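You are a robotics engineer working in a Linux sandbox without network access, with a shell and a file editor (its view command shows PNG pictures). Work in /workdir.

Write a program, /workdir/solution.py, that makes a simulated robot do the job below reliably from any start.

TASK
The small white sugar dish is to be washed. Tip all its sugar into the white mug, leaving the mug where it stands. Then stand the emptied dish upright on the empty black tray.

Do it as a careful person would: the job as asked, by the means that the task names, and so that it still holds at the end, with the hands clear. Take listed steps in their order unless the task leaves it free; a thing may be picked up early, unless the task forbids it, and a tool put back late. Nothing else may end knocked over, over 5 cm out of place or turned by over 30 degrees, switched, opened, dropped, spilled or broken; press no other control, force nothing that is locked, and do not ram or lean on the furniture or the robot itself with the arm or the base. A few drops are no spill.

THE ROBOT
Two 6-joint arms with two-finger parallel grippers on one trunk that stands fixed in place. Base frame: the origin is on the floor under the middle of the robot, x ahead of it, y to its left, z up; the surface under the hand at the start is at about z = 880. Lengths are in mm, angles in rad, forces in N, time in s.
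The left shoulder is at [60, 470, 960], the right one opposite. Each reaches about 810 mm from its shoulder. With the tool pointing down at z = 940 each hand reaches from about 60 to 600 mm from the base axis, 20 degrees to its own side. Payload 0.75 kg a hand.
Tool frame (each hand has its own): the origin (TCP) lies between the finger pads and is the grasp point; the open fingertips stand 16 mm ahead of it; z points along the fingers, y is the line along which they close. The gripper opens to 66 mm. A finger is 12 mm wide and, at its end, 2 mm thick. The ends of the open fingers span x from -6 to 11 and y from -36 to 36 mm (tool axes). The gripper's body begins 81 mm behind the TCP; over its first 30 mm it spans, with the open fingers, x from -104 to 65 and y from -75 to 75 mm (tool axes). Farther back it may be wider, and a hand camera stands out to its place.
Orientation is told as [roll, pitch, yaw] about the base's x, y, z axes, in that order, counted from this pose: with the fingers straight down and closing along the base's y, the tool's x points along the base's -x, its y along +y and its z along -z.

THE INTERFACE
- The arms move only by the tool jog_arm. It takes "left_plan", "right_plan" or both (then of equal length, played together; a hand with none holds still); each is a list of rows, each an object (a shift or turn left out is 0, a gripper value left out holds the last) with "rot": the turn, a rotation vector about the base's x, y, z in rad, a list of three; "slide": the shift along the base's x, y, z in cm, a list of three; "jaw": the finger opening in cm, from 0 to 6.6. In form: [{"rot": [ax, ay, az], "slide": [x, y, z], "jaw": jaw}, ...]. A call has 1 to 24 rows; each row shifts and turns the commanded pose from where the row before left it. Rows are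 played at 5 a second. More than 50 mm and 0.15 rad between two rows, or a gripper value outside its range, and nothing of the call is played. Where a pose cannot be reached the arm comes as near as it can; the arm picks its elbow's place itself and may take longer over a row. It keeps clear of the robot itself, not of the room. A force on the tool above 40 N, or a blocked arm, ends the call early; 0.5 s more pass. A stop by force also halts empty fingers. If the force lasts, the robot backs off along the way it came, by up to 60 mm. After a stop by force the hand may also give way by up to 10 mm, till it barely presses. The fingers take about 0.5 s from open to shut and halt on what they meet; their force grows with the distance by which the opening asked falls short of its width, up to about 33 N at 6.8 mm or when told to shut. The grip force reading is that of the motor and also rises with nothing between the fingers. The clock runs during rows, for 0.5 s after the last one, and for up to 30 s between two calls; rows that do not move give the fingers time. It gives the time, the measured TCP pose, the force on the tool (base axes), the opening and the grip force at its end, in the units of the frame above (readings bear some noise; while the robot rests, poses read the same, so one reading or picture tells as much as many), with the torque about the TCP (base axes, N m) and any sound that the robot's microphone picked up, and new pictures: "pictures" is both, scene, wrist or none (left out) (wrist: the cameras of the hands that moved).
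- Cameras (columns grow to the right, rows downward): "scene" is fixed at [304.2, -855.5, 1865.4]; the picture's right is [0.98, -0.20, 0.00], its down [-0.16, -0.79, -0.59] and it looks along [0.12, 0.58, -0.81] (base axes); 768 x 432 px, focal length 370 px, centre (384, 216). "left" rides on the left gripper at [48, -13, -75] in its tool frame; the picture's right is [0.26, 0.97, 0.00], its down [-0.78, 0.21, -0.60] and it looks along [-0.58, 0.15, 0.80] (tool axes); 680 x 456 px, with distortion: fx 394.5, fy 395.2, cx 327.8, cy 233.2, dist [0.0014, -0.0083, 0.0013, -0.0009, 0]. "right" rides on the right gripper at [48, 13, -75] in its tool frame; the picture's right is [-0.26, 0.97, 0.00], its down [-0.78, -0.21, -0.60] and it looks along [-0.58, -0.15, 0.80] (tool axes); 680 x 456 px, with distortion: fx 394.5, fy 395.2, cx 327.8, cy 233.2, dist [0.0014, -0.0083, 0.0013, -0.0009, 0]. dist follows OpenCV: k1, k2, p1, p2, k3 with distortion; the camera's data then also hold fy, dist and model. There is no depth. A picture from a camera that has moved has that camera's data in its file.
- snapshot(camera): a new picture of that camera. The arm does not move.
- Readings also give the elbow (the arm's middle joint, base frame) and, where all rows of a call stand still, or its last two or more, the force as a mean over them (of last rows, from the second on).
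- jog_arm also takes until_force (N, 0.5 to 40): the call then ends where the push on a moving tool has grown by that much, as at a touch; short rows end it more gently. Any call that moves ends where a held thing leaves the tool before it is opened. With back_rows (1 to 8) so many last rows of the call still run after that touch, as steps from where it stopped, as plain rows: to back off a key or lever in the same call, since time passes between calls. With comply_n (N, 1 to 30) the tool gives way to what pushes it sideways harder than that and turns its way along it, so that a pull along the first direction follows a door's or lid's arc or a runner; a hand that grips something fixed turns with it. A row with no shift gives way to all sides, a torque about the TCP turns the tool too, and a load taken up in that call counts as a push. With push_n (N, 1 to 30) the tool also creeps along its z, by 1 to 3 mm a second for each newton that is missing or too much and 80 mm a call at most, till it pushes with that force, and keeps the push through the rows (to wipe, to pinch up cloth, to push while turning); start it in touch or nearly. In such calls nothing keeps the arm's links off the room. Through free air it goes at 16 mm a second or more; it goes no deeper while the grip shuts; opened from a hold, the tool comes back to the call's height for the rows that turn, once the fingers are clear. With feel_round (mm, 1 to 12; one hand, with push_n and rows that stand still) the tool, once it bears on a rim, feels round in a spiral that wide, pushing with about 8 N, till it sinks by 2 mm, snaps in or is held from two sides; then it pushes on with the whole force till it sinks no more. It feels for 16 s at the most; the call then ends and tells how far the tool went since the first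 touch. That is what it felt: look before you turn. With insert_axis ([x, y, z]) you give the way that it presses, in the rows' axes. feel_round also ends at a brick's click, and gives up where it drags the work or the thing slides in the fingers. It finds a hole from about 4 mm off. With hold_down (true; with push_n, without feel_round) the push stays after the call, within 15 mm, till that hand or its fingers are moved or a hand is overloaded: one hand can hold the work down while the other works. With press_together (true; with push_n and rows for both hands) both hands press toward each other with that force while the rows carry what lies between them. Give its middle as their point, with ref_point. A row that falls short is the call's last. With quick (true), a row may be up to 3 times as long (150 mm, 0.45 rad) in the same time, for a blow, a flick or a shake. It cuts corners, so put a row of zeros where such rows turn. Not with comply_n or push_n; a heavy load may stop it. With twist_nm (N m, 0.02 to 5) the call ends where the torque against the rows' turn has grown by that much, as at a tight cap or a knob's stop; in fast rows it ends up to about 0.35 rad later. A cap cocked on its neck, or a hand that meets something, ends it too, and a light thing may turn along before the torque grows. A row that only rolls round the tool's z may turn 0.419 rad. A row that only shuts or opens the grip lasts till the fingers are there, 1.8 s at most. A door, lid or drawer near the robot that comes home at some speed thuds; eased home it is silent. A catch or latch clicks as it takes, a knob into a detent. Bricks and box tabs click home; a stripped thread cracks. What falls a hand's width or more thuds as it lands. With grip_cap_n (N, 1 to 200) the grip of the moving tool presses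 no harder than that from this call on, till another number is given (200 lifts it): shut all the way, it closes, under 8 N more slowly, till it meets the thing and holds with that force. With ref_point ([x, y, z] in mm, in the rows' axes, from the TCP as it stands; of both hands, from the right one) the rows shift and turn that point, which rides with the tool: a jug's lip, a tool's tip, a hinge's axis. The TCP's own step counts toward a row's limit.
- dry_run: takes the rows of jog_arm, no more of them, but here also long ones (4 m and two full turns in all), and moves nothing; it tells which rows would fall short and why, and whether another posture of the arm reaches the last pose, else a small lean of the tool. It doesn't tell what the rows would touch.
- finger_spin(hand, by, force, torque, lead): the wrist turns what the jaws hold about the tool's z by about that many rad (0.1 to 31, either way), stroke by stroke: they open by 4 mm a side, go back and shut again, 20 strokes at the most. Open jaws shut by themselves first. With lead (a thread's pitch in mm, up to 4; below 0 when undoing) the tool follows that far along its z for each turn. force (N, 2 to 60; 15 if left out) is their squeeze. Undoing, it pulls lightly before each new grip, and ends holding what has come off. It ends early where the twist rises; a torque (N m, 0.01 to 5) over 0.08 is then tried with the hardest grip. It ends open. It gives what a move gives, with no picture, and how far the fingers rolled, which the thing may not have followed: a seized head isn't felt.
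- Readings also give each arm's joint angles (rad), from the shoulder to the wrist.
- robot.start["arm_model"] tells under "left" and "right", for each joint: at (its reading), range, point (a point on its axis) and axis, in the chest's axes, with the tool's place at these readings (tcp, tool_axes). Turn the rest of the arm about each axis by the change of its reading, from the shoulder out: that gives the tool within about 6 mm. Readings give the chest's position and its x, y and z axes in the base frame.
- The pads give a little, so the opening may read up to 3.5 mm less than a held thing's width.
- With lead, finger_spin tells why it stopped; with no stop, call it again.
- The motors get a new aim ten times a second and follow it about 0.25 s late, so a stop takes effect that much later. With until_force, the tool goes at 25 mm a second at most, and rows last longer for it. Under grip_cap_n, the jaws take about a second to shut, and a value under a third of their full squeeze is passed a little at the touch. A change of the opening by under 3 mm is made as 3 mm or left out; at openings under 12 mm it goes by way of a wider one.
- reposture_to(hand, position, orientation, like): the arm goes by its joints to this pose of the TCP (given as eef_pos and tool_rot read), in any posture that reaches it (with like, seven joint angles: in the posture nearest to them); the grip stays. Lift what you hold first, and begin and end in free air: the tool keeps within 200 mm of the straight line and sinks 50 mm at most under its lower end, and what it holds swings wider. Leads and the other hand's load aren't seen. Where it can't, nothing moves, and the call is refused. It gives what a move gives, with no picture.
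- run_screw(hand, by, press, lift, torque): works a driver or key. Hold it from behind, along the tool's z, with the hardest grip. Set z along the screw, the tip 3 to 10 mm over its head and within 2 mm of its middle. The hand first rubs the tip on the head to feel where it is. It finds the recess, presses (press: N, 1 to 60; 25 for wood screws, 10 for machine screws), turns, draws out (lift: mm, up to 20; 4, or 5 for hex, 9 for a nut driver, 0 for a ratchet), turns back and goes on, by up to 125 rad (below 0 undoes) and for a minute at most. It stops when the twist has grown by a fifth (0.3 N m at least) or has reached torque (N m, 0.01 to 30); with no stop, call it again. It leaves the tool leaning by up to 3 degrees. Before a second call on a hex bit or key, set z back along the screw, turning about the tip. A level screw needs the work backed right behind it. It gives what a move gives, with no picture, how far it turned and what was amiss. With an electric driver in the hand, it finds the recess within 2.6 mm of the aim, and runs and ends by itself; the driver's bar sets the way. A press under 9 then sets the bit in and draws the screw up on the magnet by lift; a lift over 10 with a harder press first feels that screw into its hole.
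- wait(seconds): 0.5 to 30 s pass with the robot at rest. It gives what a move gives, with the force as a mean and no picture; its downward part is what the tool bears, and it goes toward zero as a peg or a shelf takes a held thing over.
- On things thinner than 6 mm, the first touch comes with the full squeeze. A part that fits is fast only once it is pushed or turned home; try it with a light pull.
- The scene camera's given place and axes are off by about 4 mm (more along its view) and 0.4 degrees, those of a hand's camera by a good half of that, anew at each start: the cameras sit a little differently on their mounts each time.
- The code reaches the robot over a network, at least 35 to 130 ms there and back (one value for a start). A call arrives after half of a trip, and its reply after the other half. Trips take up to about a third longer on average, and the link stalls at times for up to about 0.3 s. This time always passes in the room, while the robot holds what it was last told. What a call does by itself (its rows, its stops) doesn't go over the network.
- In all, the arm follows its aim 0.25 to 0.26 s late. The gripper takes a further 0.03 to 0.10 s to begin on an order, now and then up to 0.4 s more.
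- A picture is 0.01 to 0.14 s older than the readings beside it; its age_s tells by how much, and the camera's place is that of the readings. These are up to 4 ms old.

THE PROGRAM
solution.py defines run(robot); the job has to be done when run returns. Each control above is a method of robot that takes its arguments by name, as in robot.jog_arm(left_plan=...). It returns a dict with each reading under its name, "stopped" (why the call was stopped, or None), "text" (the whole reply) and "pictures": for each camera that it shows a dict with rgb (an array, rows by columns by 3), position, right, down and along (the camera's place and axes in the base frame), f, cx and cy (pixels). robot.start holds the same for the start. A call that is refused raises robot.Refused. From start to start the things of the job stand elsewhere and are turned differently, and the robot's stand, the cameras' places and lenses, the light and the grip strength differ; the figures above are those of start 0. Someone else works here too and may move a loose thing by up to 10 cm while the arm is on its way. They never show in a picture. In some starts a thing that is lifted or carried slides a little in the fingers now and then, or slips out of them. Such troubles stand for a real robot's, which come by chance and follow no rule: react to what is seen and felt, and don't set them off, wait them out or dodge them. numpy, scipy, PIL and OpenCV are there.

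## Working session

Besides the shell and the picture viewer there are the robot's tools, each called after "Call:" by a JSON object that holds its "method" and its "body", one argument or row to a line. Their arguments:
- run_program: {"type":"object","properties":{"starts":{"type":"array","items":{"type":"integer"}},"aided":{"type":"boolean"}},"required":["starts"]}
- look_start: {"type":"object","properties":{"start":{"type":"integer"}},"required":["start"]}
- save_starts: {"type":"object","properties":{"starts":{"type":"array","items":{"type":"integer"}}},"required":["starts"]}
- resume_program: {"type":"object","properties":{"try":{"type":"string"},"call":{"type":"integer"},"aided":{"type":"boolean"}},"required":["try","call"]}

Start 0 reads:
t: 0.0
left_eef_pos: [300.5, 470.2, 1157.9]
left_tool_rot: [0.0, 0.007, -0.002]
left_ft_force: [-1.0, 0.1, 0.2]
left_moment: [0.02, 0.01, 0.02]
left_width: 66.0
left_grip_force: 0.0
left_joint angles: [0.0, -0.337, 0.0, 1.587, 0.0, 1.899, -0.002]
left_elbow: [16.8, 470.0, 1262.9]
right_eef_pos: [302.9, -289.1, 1216.5]
right_tool_rot: [-0.003, 0.004, 0.0]
right_ft_force: [0.8, -0.3, 0.3]
right_moment: [-0.02, 0.02, 0.0]
right_width: 66.0
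right_grip_force: 0.1
right_joint angles: [0.641, -0.044, 0.0, 1.075, 0.0, 2.115, 0.641]
right_elbow: [97.1, -442.0, 1262.1]
chest position: [-0.1, 0.1, 960.1]
chest axes: [[1.0, -0.0004, 0.0], [0.0004, 1.0, 0.0], [0.0, 0.0, 1.0]]
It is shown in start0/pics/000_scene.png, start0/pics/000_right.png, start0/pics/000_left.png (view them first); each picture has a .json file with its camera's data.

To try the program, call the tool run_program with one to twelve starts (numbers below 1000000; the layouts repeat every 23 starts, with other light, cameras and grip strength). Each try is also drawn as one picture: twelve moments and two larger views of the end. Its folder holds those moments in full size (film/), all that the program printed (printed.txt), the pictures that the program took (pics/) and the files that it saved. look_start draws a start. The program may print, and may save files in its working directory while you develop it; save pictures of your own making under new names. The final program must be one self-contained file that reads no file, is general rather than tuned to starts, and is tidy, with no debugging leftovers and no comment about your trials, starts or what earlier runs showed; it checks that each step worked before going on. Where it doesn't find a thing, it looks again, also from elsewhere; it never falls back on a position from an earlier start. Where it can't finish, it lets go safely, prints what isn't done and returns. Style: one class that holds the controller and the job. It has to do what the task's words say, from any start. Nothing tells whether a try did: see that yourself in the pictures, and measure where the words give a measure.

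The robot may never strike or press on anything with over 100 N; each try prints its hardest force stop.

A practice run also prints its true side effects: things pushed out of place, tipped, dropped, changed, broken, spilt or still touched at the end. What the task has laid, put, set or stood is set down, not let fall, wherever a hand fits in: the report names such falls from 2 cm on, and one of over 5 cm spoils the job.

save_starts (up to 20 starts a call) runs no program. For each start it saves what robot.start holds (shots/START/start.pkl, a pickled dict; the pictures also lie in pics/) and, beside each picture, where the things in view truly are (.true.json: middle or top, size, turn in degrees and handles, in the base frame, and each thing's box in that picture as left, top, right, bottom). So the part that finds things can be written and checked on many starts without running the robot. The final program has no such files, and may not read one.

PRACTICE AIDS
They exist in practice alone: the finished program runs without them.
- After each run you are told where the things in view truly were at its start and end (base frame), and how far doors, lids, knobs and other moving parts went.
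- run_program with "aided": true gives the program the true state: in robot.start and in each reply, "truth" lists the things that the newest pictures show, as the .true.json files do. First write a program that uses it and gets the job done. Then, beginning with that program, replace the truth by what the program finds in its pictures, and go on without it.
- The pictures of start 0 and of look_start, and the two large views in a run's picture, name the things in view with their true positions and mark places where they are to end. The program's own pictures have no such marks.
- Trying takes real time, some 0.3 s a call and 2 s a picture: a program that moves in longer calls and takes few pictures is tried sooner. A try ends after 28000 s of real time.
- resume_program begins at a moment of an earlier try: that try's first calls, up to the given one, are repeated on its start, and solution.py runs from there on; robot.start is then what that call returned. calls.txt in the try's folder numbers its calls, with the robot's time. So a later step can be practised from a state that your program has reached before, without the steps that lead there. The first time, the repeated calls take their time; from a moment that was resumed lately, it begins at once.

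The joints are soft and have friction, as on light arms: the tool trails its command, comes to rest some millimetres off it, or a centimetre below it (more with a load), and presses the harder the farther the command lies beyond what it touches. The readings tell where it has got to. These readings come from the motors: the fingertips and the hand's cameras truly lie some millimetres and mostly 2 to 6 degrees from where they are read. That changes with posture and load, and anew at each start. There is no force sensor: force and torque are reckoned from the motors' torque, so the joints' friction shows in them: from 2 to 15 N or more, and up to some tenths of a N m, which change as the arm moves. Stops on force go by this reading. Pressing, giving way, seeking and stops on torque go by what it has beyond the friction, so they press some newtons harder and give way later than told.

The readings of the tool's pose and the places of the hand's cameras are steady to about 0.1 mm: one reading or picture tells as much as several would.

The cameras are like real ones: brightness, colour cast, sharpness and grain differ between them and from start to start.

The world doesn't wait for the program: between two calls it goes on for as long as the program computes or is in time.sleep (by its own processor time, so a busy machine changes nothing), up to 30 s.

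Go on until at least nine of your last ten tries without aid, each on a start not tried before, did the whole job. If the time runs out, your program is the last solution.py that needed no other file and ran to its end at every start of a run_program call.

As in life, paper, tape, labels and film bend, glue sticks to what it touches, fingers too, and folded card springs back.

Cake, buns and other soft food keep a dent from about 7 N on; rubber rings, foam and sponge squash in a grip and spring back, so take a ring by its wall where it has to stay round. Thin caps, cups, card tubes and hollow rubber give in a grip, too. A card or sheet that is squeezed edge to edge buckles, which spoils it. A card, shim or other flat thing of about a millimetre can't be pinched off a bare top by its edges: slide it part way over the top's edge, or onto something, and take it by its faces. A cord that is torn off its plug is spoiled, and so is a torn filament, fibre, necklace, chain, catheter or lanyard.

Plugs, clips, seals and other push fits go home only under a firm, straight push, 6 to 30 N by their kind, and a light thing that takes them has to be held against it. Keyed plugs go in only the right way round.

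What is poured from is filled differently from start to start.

```bash
cd /workdir && ls -laR . | head -50 && cat start0/pics/*.json && nproc && python3 -c "import cv2, numpy, scipy; print(cv2.__version__, numpy.__version__, scipy.__version__)"
```

```text
.:
total 16
drwxr-xr-x  4 agent agent 4096 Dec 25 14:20 .
drwxr-xr-x 22 root  root  4096 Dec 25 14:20 ..
drwxr-xr-x  2 agent agent 4096 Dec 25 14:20 pics
drwxr-xr-x  3 agent agent 4096 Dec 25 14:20 start0

./pics:
total 8
drwxr-xr-x 2 agent agent 4096 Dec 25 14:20 .
drwxr-xr-x 4 agent agent 4096 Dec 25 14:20 ..

./start0:
total 12
drwxr-xr-x 3 agent agent 4096 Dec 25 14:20 .
drwxr-xr-x 4 agent agent 4096 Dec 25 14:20 ..
drwxr-xr-x 2 agent agent 4096 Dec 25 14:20 pics

./start0/pics:
total 1336
drwxr-xr-x 2 agent agent   4096 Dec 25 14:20 .
drwxr-xr-x 3 agent agent   4096 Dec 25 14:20 ..
-rw-r--r-- 1 agent agent    273 Jan  1  1970 000_left.json
-rw-r--r-- 1 agent agent 403624 Jan  1  1970 000_left.png
-rw-r--r-- 1 agent agent    278 Jan  1  1970 000_right.json
-rw-r--r-- 1 agent agent 437106 Jan  1  1970 000_right.png
-rw-r--r-- 1 agent agent    197 Jan  1  1970 000_scene.json
-rw-r--r-- 1 agent agent 502765 Jan  1  1970 000_scene.png
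{"position": [253.8, 457.7, 1233.1], "right": [-0.2552, 0.9669, 0.003], "down": [0.7804, 0.2041, 0.591], "along": [0.5708, 0.1532, -0.8067], "f": 394.5, "cx": 327.8, "cy": 233.2, "fy": 395.2, "dist": [0.0014, -0.0083, 0.0013, -0.0009, 0], "model": "radial", "age_s": 0.018}{"position": [255.5, -276.3, 1292.0], "right": [0.2564, 0.9666, -0.0034], "down": [0.7783, -0.2043, 0.5938], "along": [0.5732, -0.1549, -0.8047], "f": 394.5, "cx": 327.8, "cy": 233.2, "fy": 395.2, "dist": [0.0014, -0.0083, 0.0013, -0.0009, 0], "model": "radial", "age_s": 0.045}{"position": [304.2, -855.5, 1865.4], "right": [0.9794, -0.2019, 0.0], "down": [-0.1629, -0.7901, -0.5909], "along": [0.1193, 0.5787, -0.8068], "f": 369.6, "cx": 384.0, "cy": 216.0, "age_s": 0.047}2
4.12.0 2.3.5 1.16.1
```

View /workdir/start0/pics/000_scene.png

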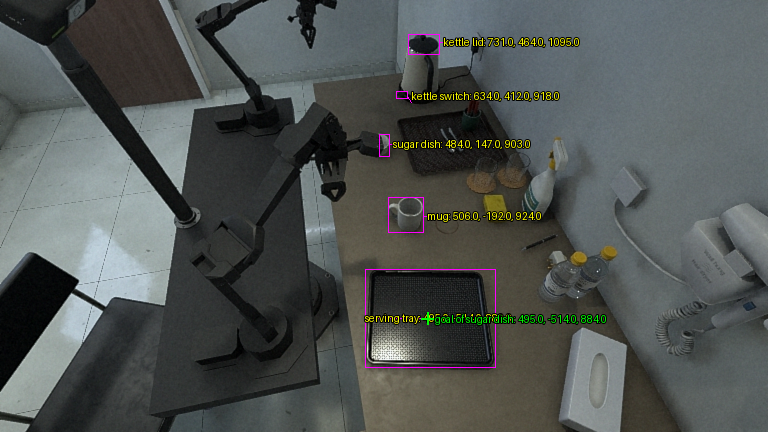

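View /workdir/start0/pics/000_right.png

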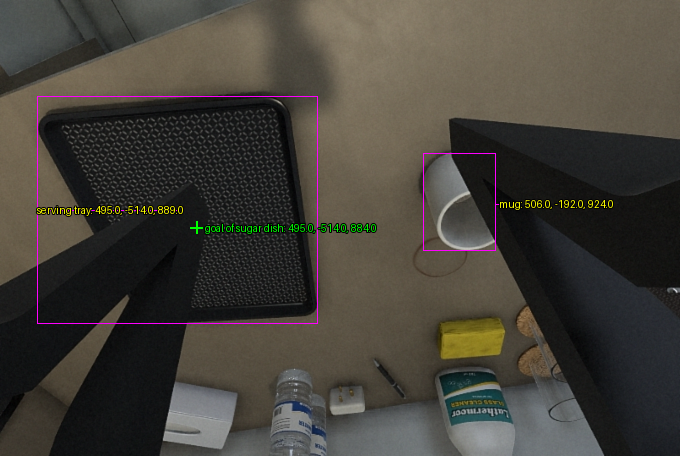

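View /workdir/start0/pics/000_left.png

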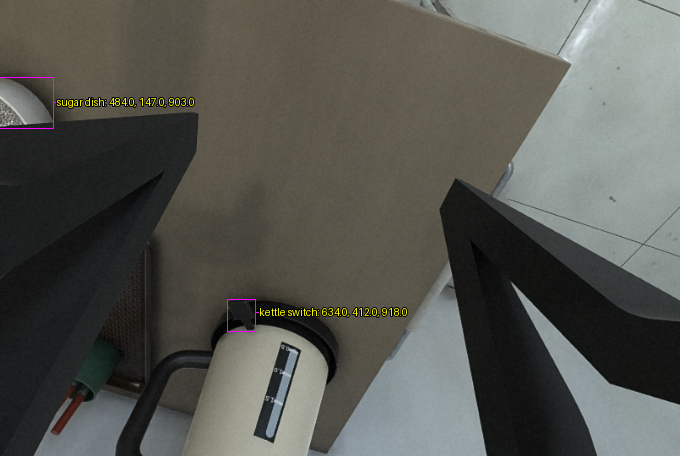

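Call:
{"method": "save_starts", "body": {
  "starts": [0,1,2,3,4,5,6,7,8,9,10,11,12,13,14,15,16,17,18,19]
}}

```text
shots/0: start.pkl, pics/000_scene.true.json, pics/000_right.true.json, pics/000_left.true.json
shots/1: start.pkl, pics/000_scene.true.json, pics/000_right.true.json, pics/000_left.true.json
shots/2: start.pkl, pics/000_scene.true.json, pics/000_right.true.json, pics/000_left.true.json
shots/3: start.pkl, pics/000_scene.true.json, pics/000_right.true.json, pics/000_left.true.json
shots/4: start.pkl, pics/000_scene.true.json, pics/000_right.true.json, pics/000_left.true.json
shots/5: start.pkl, pics/000_scene.true.json, pics/000_right.true.json, pics/000_left.true.json
shots/6: start.pkl, pics/000_scene.true.json, pics/000_right.true.json, pics/000_left.true.json
shots/7: start.pkl, pics/000_scene.true.json, pics/000_right.true.json, pics/000_left.true.json
shots/8: start.pkl, pics/000_scene.true.json, pics/000_right.true.json, pics/000_left.true.json
shots/9: start.pkl, pics/000_scene.true.json, pics/000_right.true.json, pics/000_left.true.json
shots/10: start.pkl, pics/000_scene.true.json, pics/000_right.true.json, pics/000_left.true.json
shots/11: start.pkl, pics/000_scene.true.json, pics/000_right.true.json, pics/000_left.true.json
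shots/12: start.pkl, pics/000_scene.true.json, pics/000_right.true.json, pics/000_left.true.json
shots/13: start.pkl, pics/000_scene.true.json, pics/000_right.true.json, pics/000_left.true.json
shots/14: start.pkl, pics/000_scene.true.json, pics/000_right.true.json, pics/000_left.true.json
shots/15: start.pkl, pics/000_scene.true.json, pics/000_right.true.json, pics/000_left.true.json
shots/16: start.pkl, pics/000_scene.true.json, pics/000_right.true.json, pics/000_left.true.json
shots/17: start.pkl, pics/000_scene.true.json, pics/000_right.true.json, pics/000_left.true.json
shots/18: start.pkl, pics/000_scene.true.json, pics/000_right.true.json, pics/000_left.true.json
shots/19: start.pkl, pics/000_scene.true.json, pics/000_right.true.json, pics/000_left.true.json
```

Call:
{"method": "save_starts", "body": {
  "starts": [20,21,22]
}}

```text
shots/20: start.pkl, pics/000_scene.true.json, pics/000_right.true.json, pics/000_left.true.json
shots/21: start.pkl, pics/000_scene.true.json, pics/000_right.true.json, pics/000_left.true.json
shots/22: start.pkl, pics/000_scene.true.json, pics/000_right.true.json, pics/000_left.true.json
```

```bash
cd /workdir && ls -R shots/0 && cat shots/0/pics/*.true.json && python3 -c "
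import pickle
d=pickle.load(open('shots/0/start.pkl','rb'))
for k,v in d.items():
    if k=='pictures':
        for c,p in v.items():
            print(c,{kk:(vv if kk!='rgb' else vv.shape) for kk,vv in p.items()})
    else: print(k,repr(v))
"
```

```text
shots/0:
pics
start.pkl

shots/0/pics:
000_left.json
000_left.png
000_left.true.json
000_right.json
000_right.png
000_right.true.json
000_scene.json
000_scene.png
000_scene.true.json
{"time_s": 0.0, "things": [{"name": "sugar dish", "centre": [484.0, 147.0, 903.0], "size": [88.0, 86.0, 45.0], "yaw": 118.0, "tilt": 0, "foot_top_z": [880.0, 925.0], "box": [-29, 77, 53, 128]}, {"name": "mug", "centre": [506.0, -192.0, 924.0], "size": [108.0, 74.0, 88.0], "yaw": 153.0, "tilt": 0, "foot_top_z": [880.0, 968.0], "handles": [[461.0, -170.0, 931.0]]}, {"name": "black tray", "top": [495.0, -514.0, 884.0], "size": [294.0, 234.0], "yaw": -13.0}, {"name": "kettle switch", "centre": [634.0, 412.0, 918.0], "handles": [[629.0, 410.0, 922.0]], "moves": "turns", "axis": [0.5, -0.87, 0.0], "pivot": [668.0, 432.0, 918.0], "now": 0.0, "shut_open": [0.0, 14.0], "box": [227, 299, 255, 331]}, {"name": "kettle lid", "centre": [731.0, 464.0, 1095.0], "handles": [[730.0, 481.0, 1118.0]], "moves": "turns", "axis": [1.0, 0.0, 0.0], "pivot": [730.0, 406.0, 1095.0], "now": -0.0, "shut_open": [0.0, 82.0]}, {"name": "serving tray", "centre": [495.0, -514.0, 889.0], "size": [328.0, 267.0, 18.0], "yaw": -13.0, "tilt": 0, "foot_top_z": [880.0, 898.0]}]}{"time_s": 0.0, "things": [{"name": "sugar dish", "centre": [484.0, 147.0, 903.0], "size": [88.0, 86.0, 45.0], "yaw": 118.0, "tilt": 0, "foot_top_z": [880.0, 925.0]}, {"name": "mug", "centre": [506.0, -192.0, 924.0], "size": [108.0, 74.0, 88.0], "yaw": 153.0, "tilt": 0, "foot_top_z": [880.0, 968.0], "handles":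 [[461.0, -170.0, 931.0]], "box": [423, 153, 495, 250]}, {"name": "black tray", "top": [495.0, -514.0, 884.0], "size": [294.0, 234.0], "yaw": -13.0}, {"name": "kettle switch", "centre": [634.0, 412.0, 918.0], "handles": [[629.0, 410.0, 922.0]], "moves": "turns", "axis": [0.5, -0.87, 0.0], "pivot": [668.0, 432.0, 918.0], "now": 0.0, "shut_open": [0.0, 14.0]}, {"name": "kettle lid", "centre": [731.0, 464.0, 1095.0], "handles": [[730.0, 481.0, 1118.0]], "moves": "turns", "axis": [1.0, 0.0, 0.0], "pivot": [730.0, 406.0, 1095.0], "now": -0.0, "shut_open": [0.0, 82.0]}, {"name": "serving tray", "centre": [495.0, -514.0, 889.0], "size": [328.0, 267.0, 18.0], "yaw": -13.0, "tilt": 0, "foot_top_z": [880.0, 898.0], "box": [37, 96, 317, 323]}]}{"time_s": 0.0, "things": [{"name": "sugar dish", "centre": [484.0, 147.0, 903.0], "size": [88.0, 86.0, 45.0], "yaw": 118.0, "tilt": 0, "foot_top_z": [880.0, 925.0], "box": [379, 134, 389, 156]}, {"name": "mug", "centre": [506.0, -192.0, 924.0], "size": [108.0, 74.0, 88.0], "yaw": 153.0, "tilt": 0, "foot_top_z": [880.0, 968.0], "handles": [[461.0, -170.0, 931.0]], "box": [388, 197, 423, 232]}, {"name": "black tray", "top": [495.0, -514.0, 884.0], "size": [294.0, 234.0], "yaw": -13.0}, {"name": "kettle switch", "centre": [634.0, 412.0, 918.0], "handles": [[629.0, 410.0, 922.0]], "moves": "turns", "axis": [0.5, -0.87, 0.0], "pivot": [668.0, 432.0, 918.0], "now": 0.0, "shut_open": [0.0, 14.0], "box": [396, 91, 407, 98]}, {"name": "kettle lid", "centre": [731.0, 464.0, 1095.0], "handles": [[730.0, 481.0, 1118.0]], "moves": "turns", "axis": [1.0, 0.0, 0.0], "pivot": [730.0, 406.0, 1095.0], "now": -0.0, "shut_open": [0.0, 82.0], "box": [408, 34, 439, 54]}, {"name": "serving tray", "centre": [495.0, -514.0, 889.0], "size": [328.0, 267.0, 18.0], "yaw":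 -13.0, "tilt": 0, "foot_top_z": [880.0, 898.0], "box": [365, 269, 495, 367]}]}stopped None
text 't: 0.0\nleft_eef_pos: [300.5, 470.2, 1157.9]\nleft_tool_rot: [0.0, 0.007, -0.002]\nleft_ft_force: [-1.0, 0.1, 0.2]\nleft_moment: [0.02, 0.01, 0.02]\nleft_width: 66.0\nleft_grip_force: 0.0\nleft_joint angles: [0.0, -0.337, 0.0, 1.587, 0.0, 1.899, -0.002]\nleft_elbow: [16.8, 470.0, 1262.9]\nright_eef_pos: [302.9, -289.1, 1216.5]\nright_tool_rot: [-0.003, 0.004, 0.0]\nright_ft_force: [0.8, -0.3, 0.3]\nright_moment: [-0.02, 0.02, 0.0]\nright_width: 66.0\nright_grip_force: 0.1\nright_joint angles: [0.641, -0.044, 0.0, 1.075, 0.0, 2.115, 0.641]\nright_elbow: [97.1, -442.0, 1262.1]\nchest position: [-0.1, 0.1, 960.1]\nchest axes: [[1.0, -0.0004, 0.0], [0.0004, 1.0, 0.0], [0.0, 0.0, 1.0]]'
t 0.0
left_eef_pos [300.5, 470.2, 1157.9]
left_tool_rot [0.0, 0.007, -0.002]
left_ft_force [-1.0, 0.1, 0.2]
left_moment [0.02, 0.01, 0.02]
left_width 66.0
left_grip_force 0.0
left_joint angles [0.0, -0.337, 0.0, 1.587, 0.0, 1.899, -0.002]
left_elbow [16.8, 470.0, 1262.9]
right_eef_pos [302.9, -289.1, 1216.5]
right_tool_rot [-0.003, 0.004, 0.0]
right_ft_force [0.8, -0.3, 0.3]
right_moment [-0.02, 0.02, 0.0]
right_width 66.0
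right_grip_force 0.1
right_joint angles [0.641, -0.044, 0.0, 1.075, 0.0, 2.115, 0.641]
right_elbow [97.1, -442.0, 1262.1]
chest position [-0.1, 0.1, 960.1]
chest axes [[1.0, -0.0004, 0.0], [0.0004, 1.0, 0.0], [0.0, 0.0, 1.0]]
scene {'position': array([ 304.2, -855.5, 1865.4]), 'right': array([ 0.9794, -0.2019,  0.    ]), 'down': array([-0.1629, -0.7901, -0.5909]), 'along': array([ 0.1193,  0.5787, -0.8068]), 'f': 369.6, 'cx': 384.0, 'cy': 216.0, 'age_s': 0.047, 'rgb': (432, 768, 3)}
right {'position': array([ 255.5, -276.3, 1292. ]), 'right': array([ 0.2564,  0.9666, -0.0034]), 'down': array([ 0.7783, -0.2043,  0.5938]), 'along': array([ 0.5732, -0.1549, -0.8047]), 'f': 394.5, 'cx': 327.8, 'cy': 233.2, 'fy': 395.2, 'dist': array([ 0.0014, -0.0083,  0.0013, -0.0009,  0.    ]), 'model': 'radial', 'age_s': 0.045, 'rgb': (456, 680, 3)}
left {'position': array([ 253.8,  457.7, 1233.1]), 'right': array([-0.2552,  0.9669,  0.003 ]), 'down': array([0.7804, 0.2041, 0.591 ]), 'along': array([ 0.5708,  0.1532, -0.8067]), 'f': 394.5, 'cx': 327.8, 'cy': 233.2, 'fy': 395.2, 'dist': array([ 0.0014, -0.0083,  0.0013, -0.0009,  0.    ]), 'model': 'radial', 'age_s': 0.018, 'rgb': (456, 680, 3)}
arm_model {'left': {'at': [-0.00087, -0.33702, 0.0, 1.58685, 0.00017, 1.89962, -0.00244], 'range': [[-3.05433, 3.05433], [-1.81514, 1.22173], [0.0, 0.0], [0.03491, 3.10669], [-3.05433, 3.05433], [-1.8326, 2.19911], [-3.05433, 3.05433]], 'point': [[60.0, 470.0, -48.0], [60.0, 470.0, 0.0], [60.0, 470.0, 0.0], [17.0, 470.0, 302.8], [206.8, 470.1, 365.9], [301.7, 470.2, 397.4], [300.8, 470.2, 292.7]], 'axis': [[0.0, 0.0, -1.0], [-0.0008, 1.0, 0.0], [0.0, 0.0, 0.0], [-0.0008, 1.0, 0.0], [-0.9489, -0.0008, -0.3154], [-0.0008, 1.0, -0.0001], [0.0079, 0.0001, 1.0]], 'slides': [False, False, False, False, False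, False, False], 'tcp': [300.2, 470.2, 197.7], 'tool_axes': [[-1.0, 0.0008, 0.0071], [0.0008, 1.0, -0.0001], [-0.0071, -0.0001, -1.0]]}, 'right': {'at': [0.64036, -0.04294, 0.0, 1.0753, -0.00017, 2.11551, 0.63984], 'range': [[-3.05433, 3.05433], [-1.81514, 1.22173], [0.0, 0.0], [0.03491, 3.10669], [-3.05433, 3.05433], [-1.8326, 2.19911], [-3.05433, 3.05433]], 'point': [[60.0, -470.0, -48.1], [60.0, -470.0, 0.0], [60.0, -470.0, 0.0], [97.4, -442.1, 302.3], [235.1, -339.6, 404.8], [303.9, -288.3, 456.1], [303.4, -288.7, 351.4]], 'axis': [[0.0, 0.0, 1.0], [-0.5975, 0.8019, 0.0], [0.0, 0.0, 0.0], [-0.5975, 0.8019, 0.0], [0.6884, 0.513, 0.5128], [-0.5974, 0.8019, -0.0002], [-0.005, -0.0039, -1.0]], 'slides': [False, False, False, False, False, False, False], 'tcp': [303.0, -289.0, 256.4], 'tool_axes': [[-1.0, 0.0003, 0.0042], [0.0003, 1.0, -0.0039], [-0.0042, -0.0039, -1.0]]}}
```

```bash
cd /workdir && python3 -c "
import json,pickle,numpy as np
for s in range(23):
    T={}
    for c in ['scene','left','right']:
        for t in json.load(open(f'shots/{s}/pics/000_{c}.true.json'))['things']:
            T.setdefault(t['name'],t)
    d=pickle.load(open(f'shots/{s}/start.pkl','rb'))
    g=lambda n,k:T.get(n,{}).get(k)
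    print(s,'dish',g('sugar dish','centre'),g('sugar dish','size'),g('sugar dish','yaw'),'| mug',g('mug','centre'),g('mug','size'),g('mug','yaw'),'| tray',g('black tray','top'),g('black tray','size'),g('black tray','yaw'),'| ket',g('kettle lid','centre'), [n for n in T if n not in ('sugar dish','mug','black tray','kettle lid','kettle switch','serving tray')])
    print('    L',d['left_eef_pos'],'R',d['right_eef_pos'],d['right_tool_rot'],'cam',d['pictures']['scene']['position'],d['pictures']['scene']['f'],d['chest position'])
"
python3 -c "
from PIL import Image
for k in range(4):
    W=Image.new('RGB',(768*2,432*3))
    for i in range(6):
        s=k*6+i
        if s>22: break
        W.paste(Image.open(f'/workdir/shots/{s}/pics/000_scene.png'),((i%2)*768,(i//2)*432))
    W.save(f'/tmp/m{k}.png')
"
```

```text
0 dish [484.0, 147.0, 903.0] [88.0, 86.0, 45.0] 118.0 | mug [506.0, -192.0, 924.0] [108.0, 74.0, 88.0] 153.0 | tray [495.0, -514.0, 884.0] [294.0, 234.0] -13.0 | ket [731.0, 464.0, 1095.0] []
    L [300.5, 470.2, 1157.9] R [302.9, -289.1, 1216.5] [-0.003, 0.004, 0.0] cam [ 304.2 -855.5 1865.4] 369.6 [-0.1, 0.1, 960.1]
1 dish [386.0, -11.0, 903.0] [88.0, 86.0, 45.0] 111.0 | mug [400.0, -170.0, 924.0] [108.0, 74.0, 88.0] -10.0 | tray [449.0, -453.0, 884.0] [294.0, 234.0] -28.0 | ket [731.0, 465.0, 1095.0] []
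    L [300.1, 470.1, 1158.5] R [268.1, -321.1, 1216.5] [-0.004, 0.002, 0.003] cam [ 611.3 -757.1 1906.3] 436.2 [0.2, 0.1, 959.9]
2 dish [400.0, -34.0, 903.0] [88.0, 86.0, 45.0] 82.0 | mug [571.0, -58.0, 924.0] [108.0, 74.0, 88.0] 174.0 | tray [513.0, -309.0, 884.0] [294.0, 234.0] -11.0 | ket [731.0, 515.0, 1095.0] []
    L [300.1, 469.6, 1157.9] R [300.7, -470.3, 1158.2] [-0.002, 0.007, -0.003] cam [ 834.8 -733.3 1590.3] 539.8 [-0.1, -0.0, 960.0]
3 dish [320.0, 34.0, 903.0] [88.0, 86.0, 45.0] -79.0 | mug [491.0, -140.0, 924.0] [108.0, 74.0, 88.0] -152.0 | tray [454.0, -433.0, 884.0] [294.0, 234.0] -120.0 | ket [681.0, 514.0, 1095.0] ['kettle']
    L [300.4, 470.3, 1157.9] R [279.2, -218.2, 1215.2] [-0.007, 0.005, 0.0] cam [ 583.9 -685.6 1941.7] 470.3 [-0.2, 0.0, 959.9]
4 dish [301.0, 10.0, 903.0] [88.0, 86.0, 45.0] -70.0 | mug [474.0, -172.0, 924.0] [108.0, 74.0, 88.0] 150.0 | tray [422.0, -531.0, 884.0] [294.0, 234.0] 171.0 | ket [681.0, 414.0, 1095.0] ['kettle']
    L [300.4, 469.6, 1158.3] R [228.2, -350.3, 1216.6] [-0.002, 0.005, 0.0] cam [-351.7 -428.6 1875.1] 550.7 [0.0, 0.1, 960.0]
5 dish [470.0, 189.0, 903.0] [88.0, 86.0, 45.0] 152.0 | mug [432.0, -153.0, 924.0] [108.0, 74.0, 88.0] -98.0 | tray [487.0, -468.0, 884.0] [294.0, 234.0] 99.0 | ket None []
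    L [300.7, 470.1, 1158.0] R [286.6, -208.6, 1215.4] [-0.009, 0.005, 0.0] cam [ 841.5  449.4 1917.9] 575.1 [-0.1, -0.2, 960.1]
6 dish [370.0, 92.0, 903.0] [88.0, 86.0, 45.0] 127.0 | mug [601.0, -174.0, 924.0] [108.0, 74.0, 88.0] 29.0 | tray [417.0, -528.0, 884.0] [294.0, 234.0] -76.0 | ket None []
    L [300.4, 470.5, 1158.0] R [298.5, -354.1, 1216.5] [-0.005, 0.005, -0.002] cam [ 302.1  561.  1974.7] 593.5 [0.0, 0.0, 959.9]
7 dish [383.0, 12.0, 903.0] [88.0, 86.0, 45.0] 92.0 | mug [543.0, -113.0, 924.0] [108.0, 74.0, 88.0] -47.0 | tray [477.0, -431.0, 884.0] [294.0, 234.0] 142.0 | ket None []
    L [300.4, 469.8, 1158.2] R [272.1, -227.2, 1215.6] [-0.009, 0.005, 0.0] cam [ 514.1  787.9 1713. ] 542.9 [-0.0, -0.1, 959.9]
8 dish [303.0, 117.0, 903.0] [88.0, 86.0, 45.0] 0.0 | mug [336.0, -171.0, 924.0] [108.0, 74.0, 88.0] -167.0 | tray [428.0, -432.0, 884.0] [294.0, 234.0] -77.0 | ket [681.0, 514.0, 1095.0] ['kettle']
    L [300.7, 469.4, 1158.3] R [276.0, -222.6, 1215.8] [-0.007, 0.005, 0.0] cam [ 387.9 -826.6 1823.8] 378.5 [-0.1, 0.1, 960.0]
9 dish [385.0, 175.0, 903.0] [88.0, 86.0, 45.0] -140.0 | mug [440.0, -172.0, 924.0] [108.0, 74.0, 88.0] -166.0 | tray [490.0, -496.0, 884.0] [294.0, 234.0] 26.0 | ket None []
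    L [300.4, 469.8, 1158.2] R [307.1, -283.6, 1215.6] [-0.003, 0.007, 0.002] cam [ 599.9  595.8 1919.2] 516.7 [0.1, 0.0, 959.8]
10 dish [381.0, 12.0, 903.0] [88.0, 86.0, 45.0] 67.0 | mug [393.0, -130.0, 924.0] [108.0, 74.0, 88.0] -98.0 | tray [506.0, -466.0, 884.0] [294.0, 234.0] 101.0 | ket [731.0, 465.0, 1095.0] []
    L [300.1, 469.6, 1157.8] R [298.0, -294.6, 1216.7] [-0.006, 0.003, 0.002] cam [ 452.  -871.7 1810.4] 375.6 [0.1, 0.1, 959.9]
11 dish [516.0, 100.0, 903.0] [88.0, 86.0, 45.0] 68.0 | mug [516.0, -104.0, 924.0] [108.0, 74.0, 88.0] 139.0 | tray [472.0, -385.0, 884.0] [294.0, 234.0] 178.0 | ket None []
    L [300.5, 470.5, 1157.9] R [266.4, -234.0, 1215.6] [-0.007, 0.005, 0.0] cam [ 780.2  741.5 1681.9] 593.5 [-0.1, -0.0, 960.1]
12 dish [506.0, 125.0, 903.0] [88.0, 86.0, 45.0] 84.0 | mug [409.0, -228.0, 924.0] [108.0, 74.0, 88.0] 175.0 | tray [501.0, -473.0, 884.0] [294.0, 234.0] -24.0 | ket [731.0, 464.0, 1095.0] []
    L [300.1, 470.3, 1157.9] R [304.2, -287.4, 1216.2] [-0.004, 0.005, 0.0] cam [ 578.6 -702.  1976.9] 444.5 [-0.0, -0.1, 960.0]
13 dish [348.0, 131.0, 903.0] [88.0, 86.0, 45.0] -82.0 | mug [467.0, -135.0, 924.0] [108.0, 74.0, 88.0] -171.0 | tray [491.0, -391.0, 884.0] [294.0, 234.0] 72.0 | ket None []
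    L [300.2, 470.4, 1158.4] R [272.9, -225.7, 1215.9] [-0.007, 0.003, 0.0] cam [ 291.9  607.7 1898.7] 593.5 [0.0, -0.2, 960.0]
14 dish [389.0, 124.0, 903.0] [88.0, 86.0, 45.0] 168.0 | mug [574.0, -202.0, 924.0] [108.0, 74.0, 88.0] 34.0 | tray [440.0, -548.0, 884.0] [294.0, 234.0] -21.0 | ket [731.0, 465.0, 1095.0] []
    L [300.1, 469.9, 1158.1] R [263.4, -325.9, 1216.2] [-0.005, 0.005, 0.002] cam [ 849.9 -733.5 1915. ] 516.2 [0.1, 0.1, 960.1]
15 dish [359.0, 159.0, 903.0] [88.0, 86.0, 45.0] -70.0 | mug [353.0, -134.0, 924.0] [108.0, 74.0, 88.0] -30.0 | tray [432.0, -440.0, 884.0] [294.0, 234.0] -100.0 | ket [681.0, 514.0, 1095.0] ['kettle']
    L [300.8, 470.1, 1157.4] R [299.9, -292.1, 1215.8] [-0.007, 0.005, -0.002] cam [ 619.  -694.9 1899.9] 454.5 [-0.1, 0.1, 960.0]
16 dish [402.0, 22.0, 903.0] [88.0, 86.0, 45.0] 54.0 | mug [458.0, -131.0, 924.0] [108.0, 74.0, 88.0] -95.0 | tray [496.0, -461.0, 884.0] [294.0, 234.0] 58.0 | ket None []
    L [300.3, 470.2, 1158.2] R [297.0, -295.2, 1216.5] [-0.006, 0.003, -0.002] cam [ 799.   579.9 1859.9] 593.5 [-0.2, -0.0, 960.0]
17 dish [493.0, 144.0, 903.0] [88.0, 86.0, 45.0] 169.0 | mug [542.0, -132.0, 924.0] [108.0, 74.0, 88.0] 113.0 | tray [505.0, -511.0, 884.0] [294.0, 234.0] -129.0 | ket None []
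    L [299.7, 469.5, 1158.2] R [269.3, -229.8, 1215.5] [-0.005, 0.007, 0.003] cam [ 523.1  659.  1904.8] 593.5 [0.1, 0.0, 960.0]
18 dish [459.0, 5.0, 903.0] [88.0, 86.0, 45.0] 139.0 | mug [427.0, -133.0, 924.0] [108.0, 74.0, 88.0] 91.0 | tray [399.0, -438.0, 884.0] [294.0, 234.0] 1.0 | ket None ['kettle']
    L [300.6, 470.2, 1158.1] R [301.3, -291.2, 1215.7] [-0.007, 0.007, 0.002] cam [ 567.4  570.6 1921.5] 593.5 [0.0, 0.1, 959.9]
19 dish [495.0, 118.0, 903.0] [88.0, 86.0, 45.0] -87.0 | mug [414.0, -136.0, 924.0] [108.0, 74.0, 88.0] 54.0 | tray [443.0, -449.0, 884.0] [294.0, 234.0] -113.0 | ket [731.0, 464.0, 1095.0] []
    L [300.5, 469.7, 1158.0] R [286.3, -208.0, 1215.2] [-0.007, 0.007, 0.002] cam [ 468.2 -784.9 1905.8] 376.0 [0.0, -0.1, 960.0]
20 dish [306.0, 108.0, 903.0] [88.0, 86.0, 45.0] 10.0 | mug [369.0, -158.0, 924.0] [108.0, 74.0, 88.0] 45.0 | tray [378.0, -479.0, 884.0] [294.0, 234.0] 85.0 | ket [681.0, 514.0, 1095.0] ['kettle']
    L [300.3, 469.8, 1158.2] R [254.8, -332.5, 1217.1] [-0.002, 0.003, -0.002] cam [ 410.1 -745.3 1929.8] 374.9 [-0.2, 0.2, 959.7]
21 dish [447.0, 144.0, 903.0] [88.0, 86.0, 45.0] 5.0 | mug [464.0, -110.0, 924.0] [108.0, 74.0, 88.0] -91.0 | tray [412.0, -460.0, 884.0] [294.0, 234.0] -55.0 | ket [681.0, 515.0, 1095.0] ['kettle']
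    L [300.4, 470.1, 1158.0] R [300.5, -469.8, 1157.8] [0.0, 0.007, -0.002] cam [ 812.3  669.9 1743.7] 593.5 [-0.0, -0.1, 960.1]
22 dish [407.0, 77.0, 903.0] [88.0, 86.0, 45.0] -65.0 | mug [539.0, -162.0, 924.0] [108.0, 74.0, 88.0] 167.0 | tray [407.0, -507.0, 884.0] [294.0, 234.0] 25.0 | ket None ['kettle']
    L [300.1, 470.3, 1158.0] R [275.0, -223.7, 1215.5] [-0.007, 0.005, 0.002] cam [ 789.4  695.5 1741.1] 593.5 [0.1, 0.1, 960.0]
```

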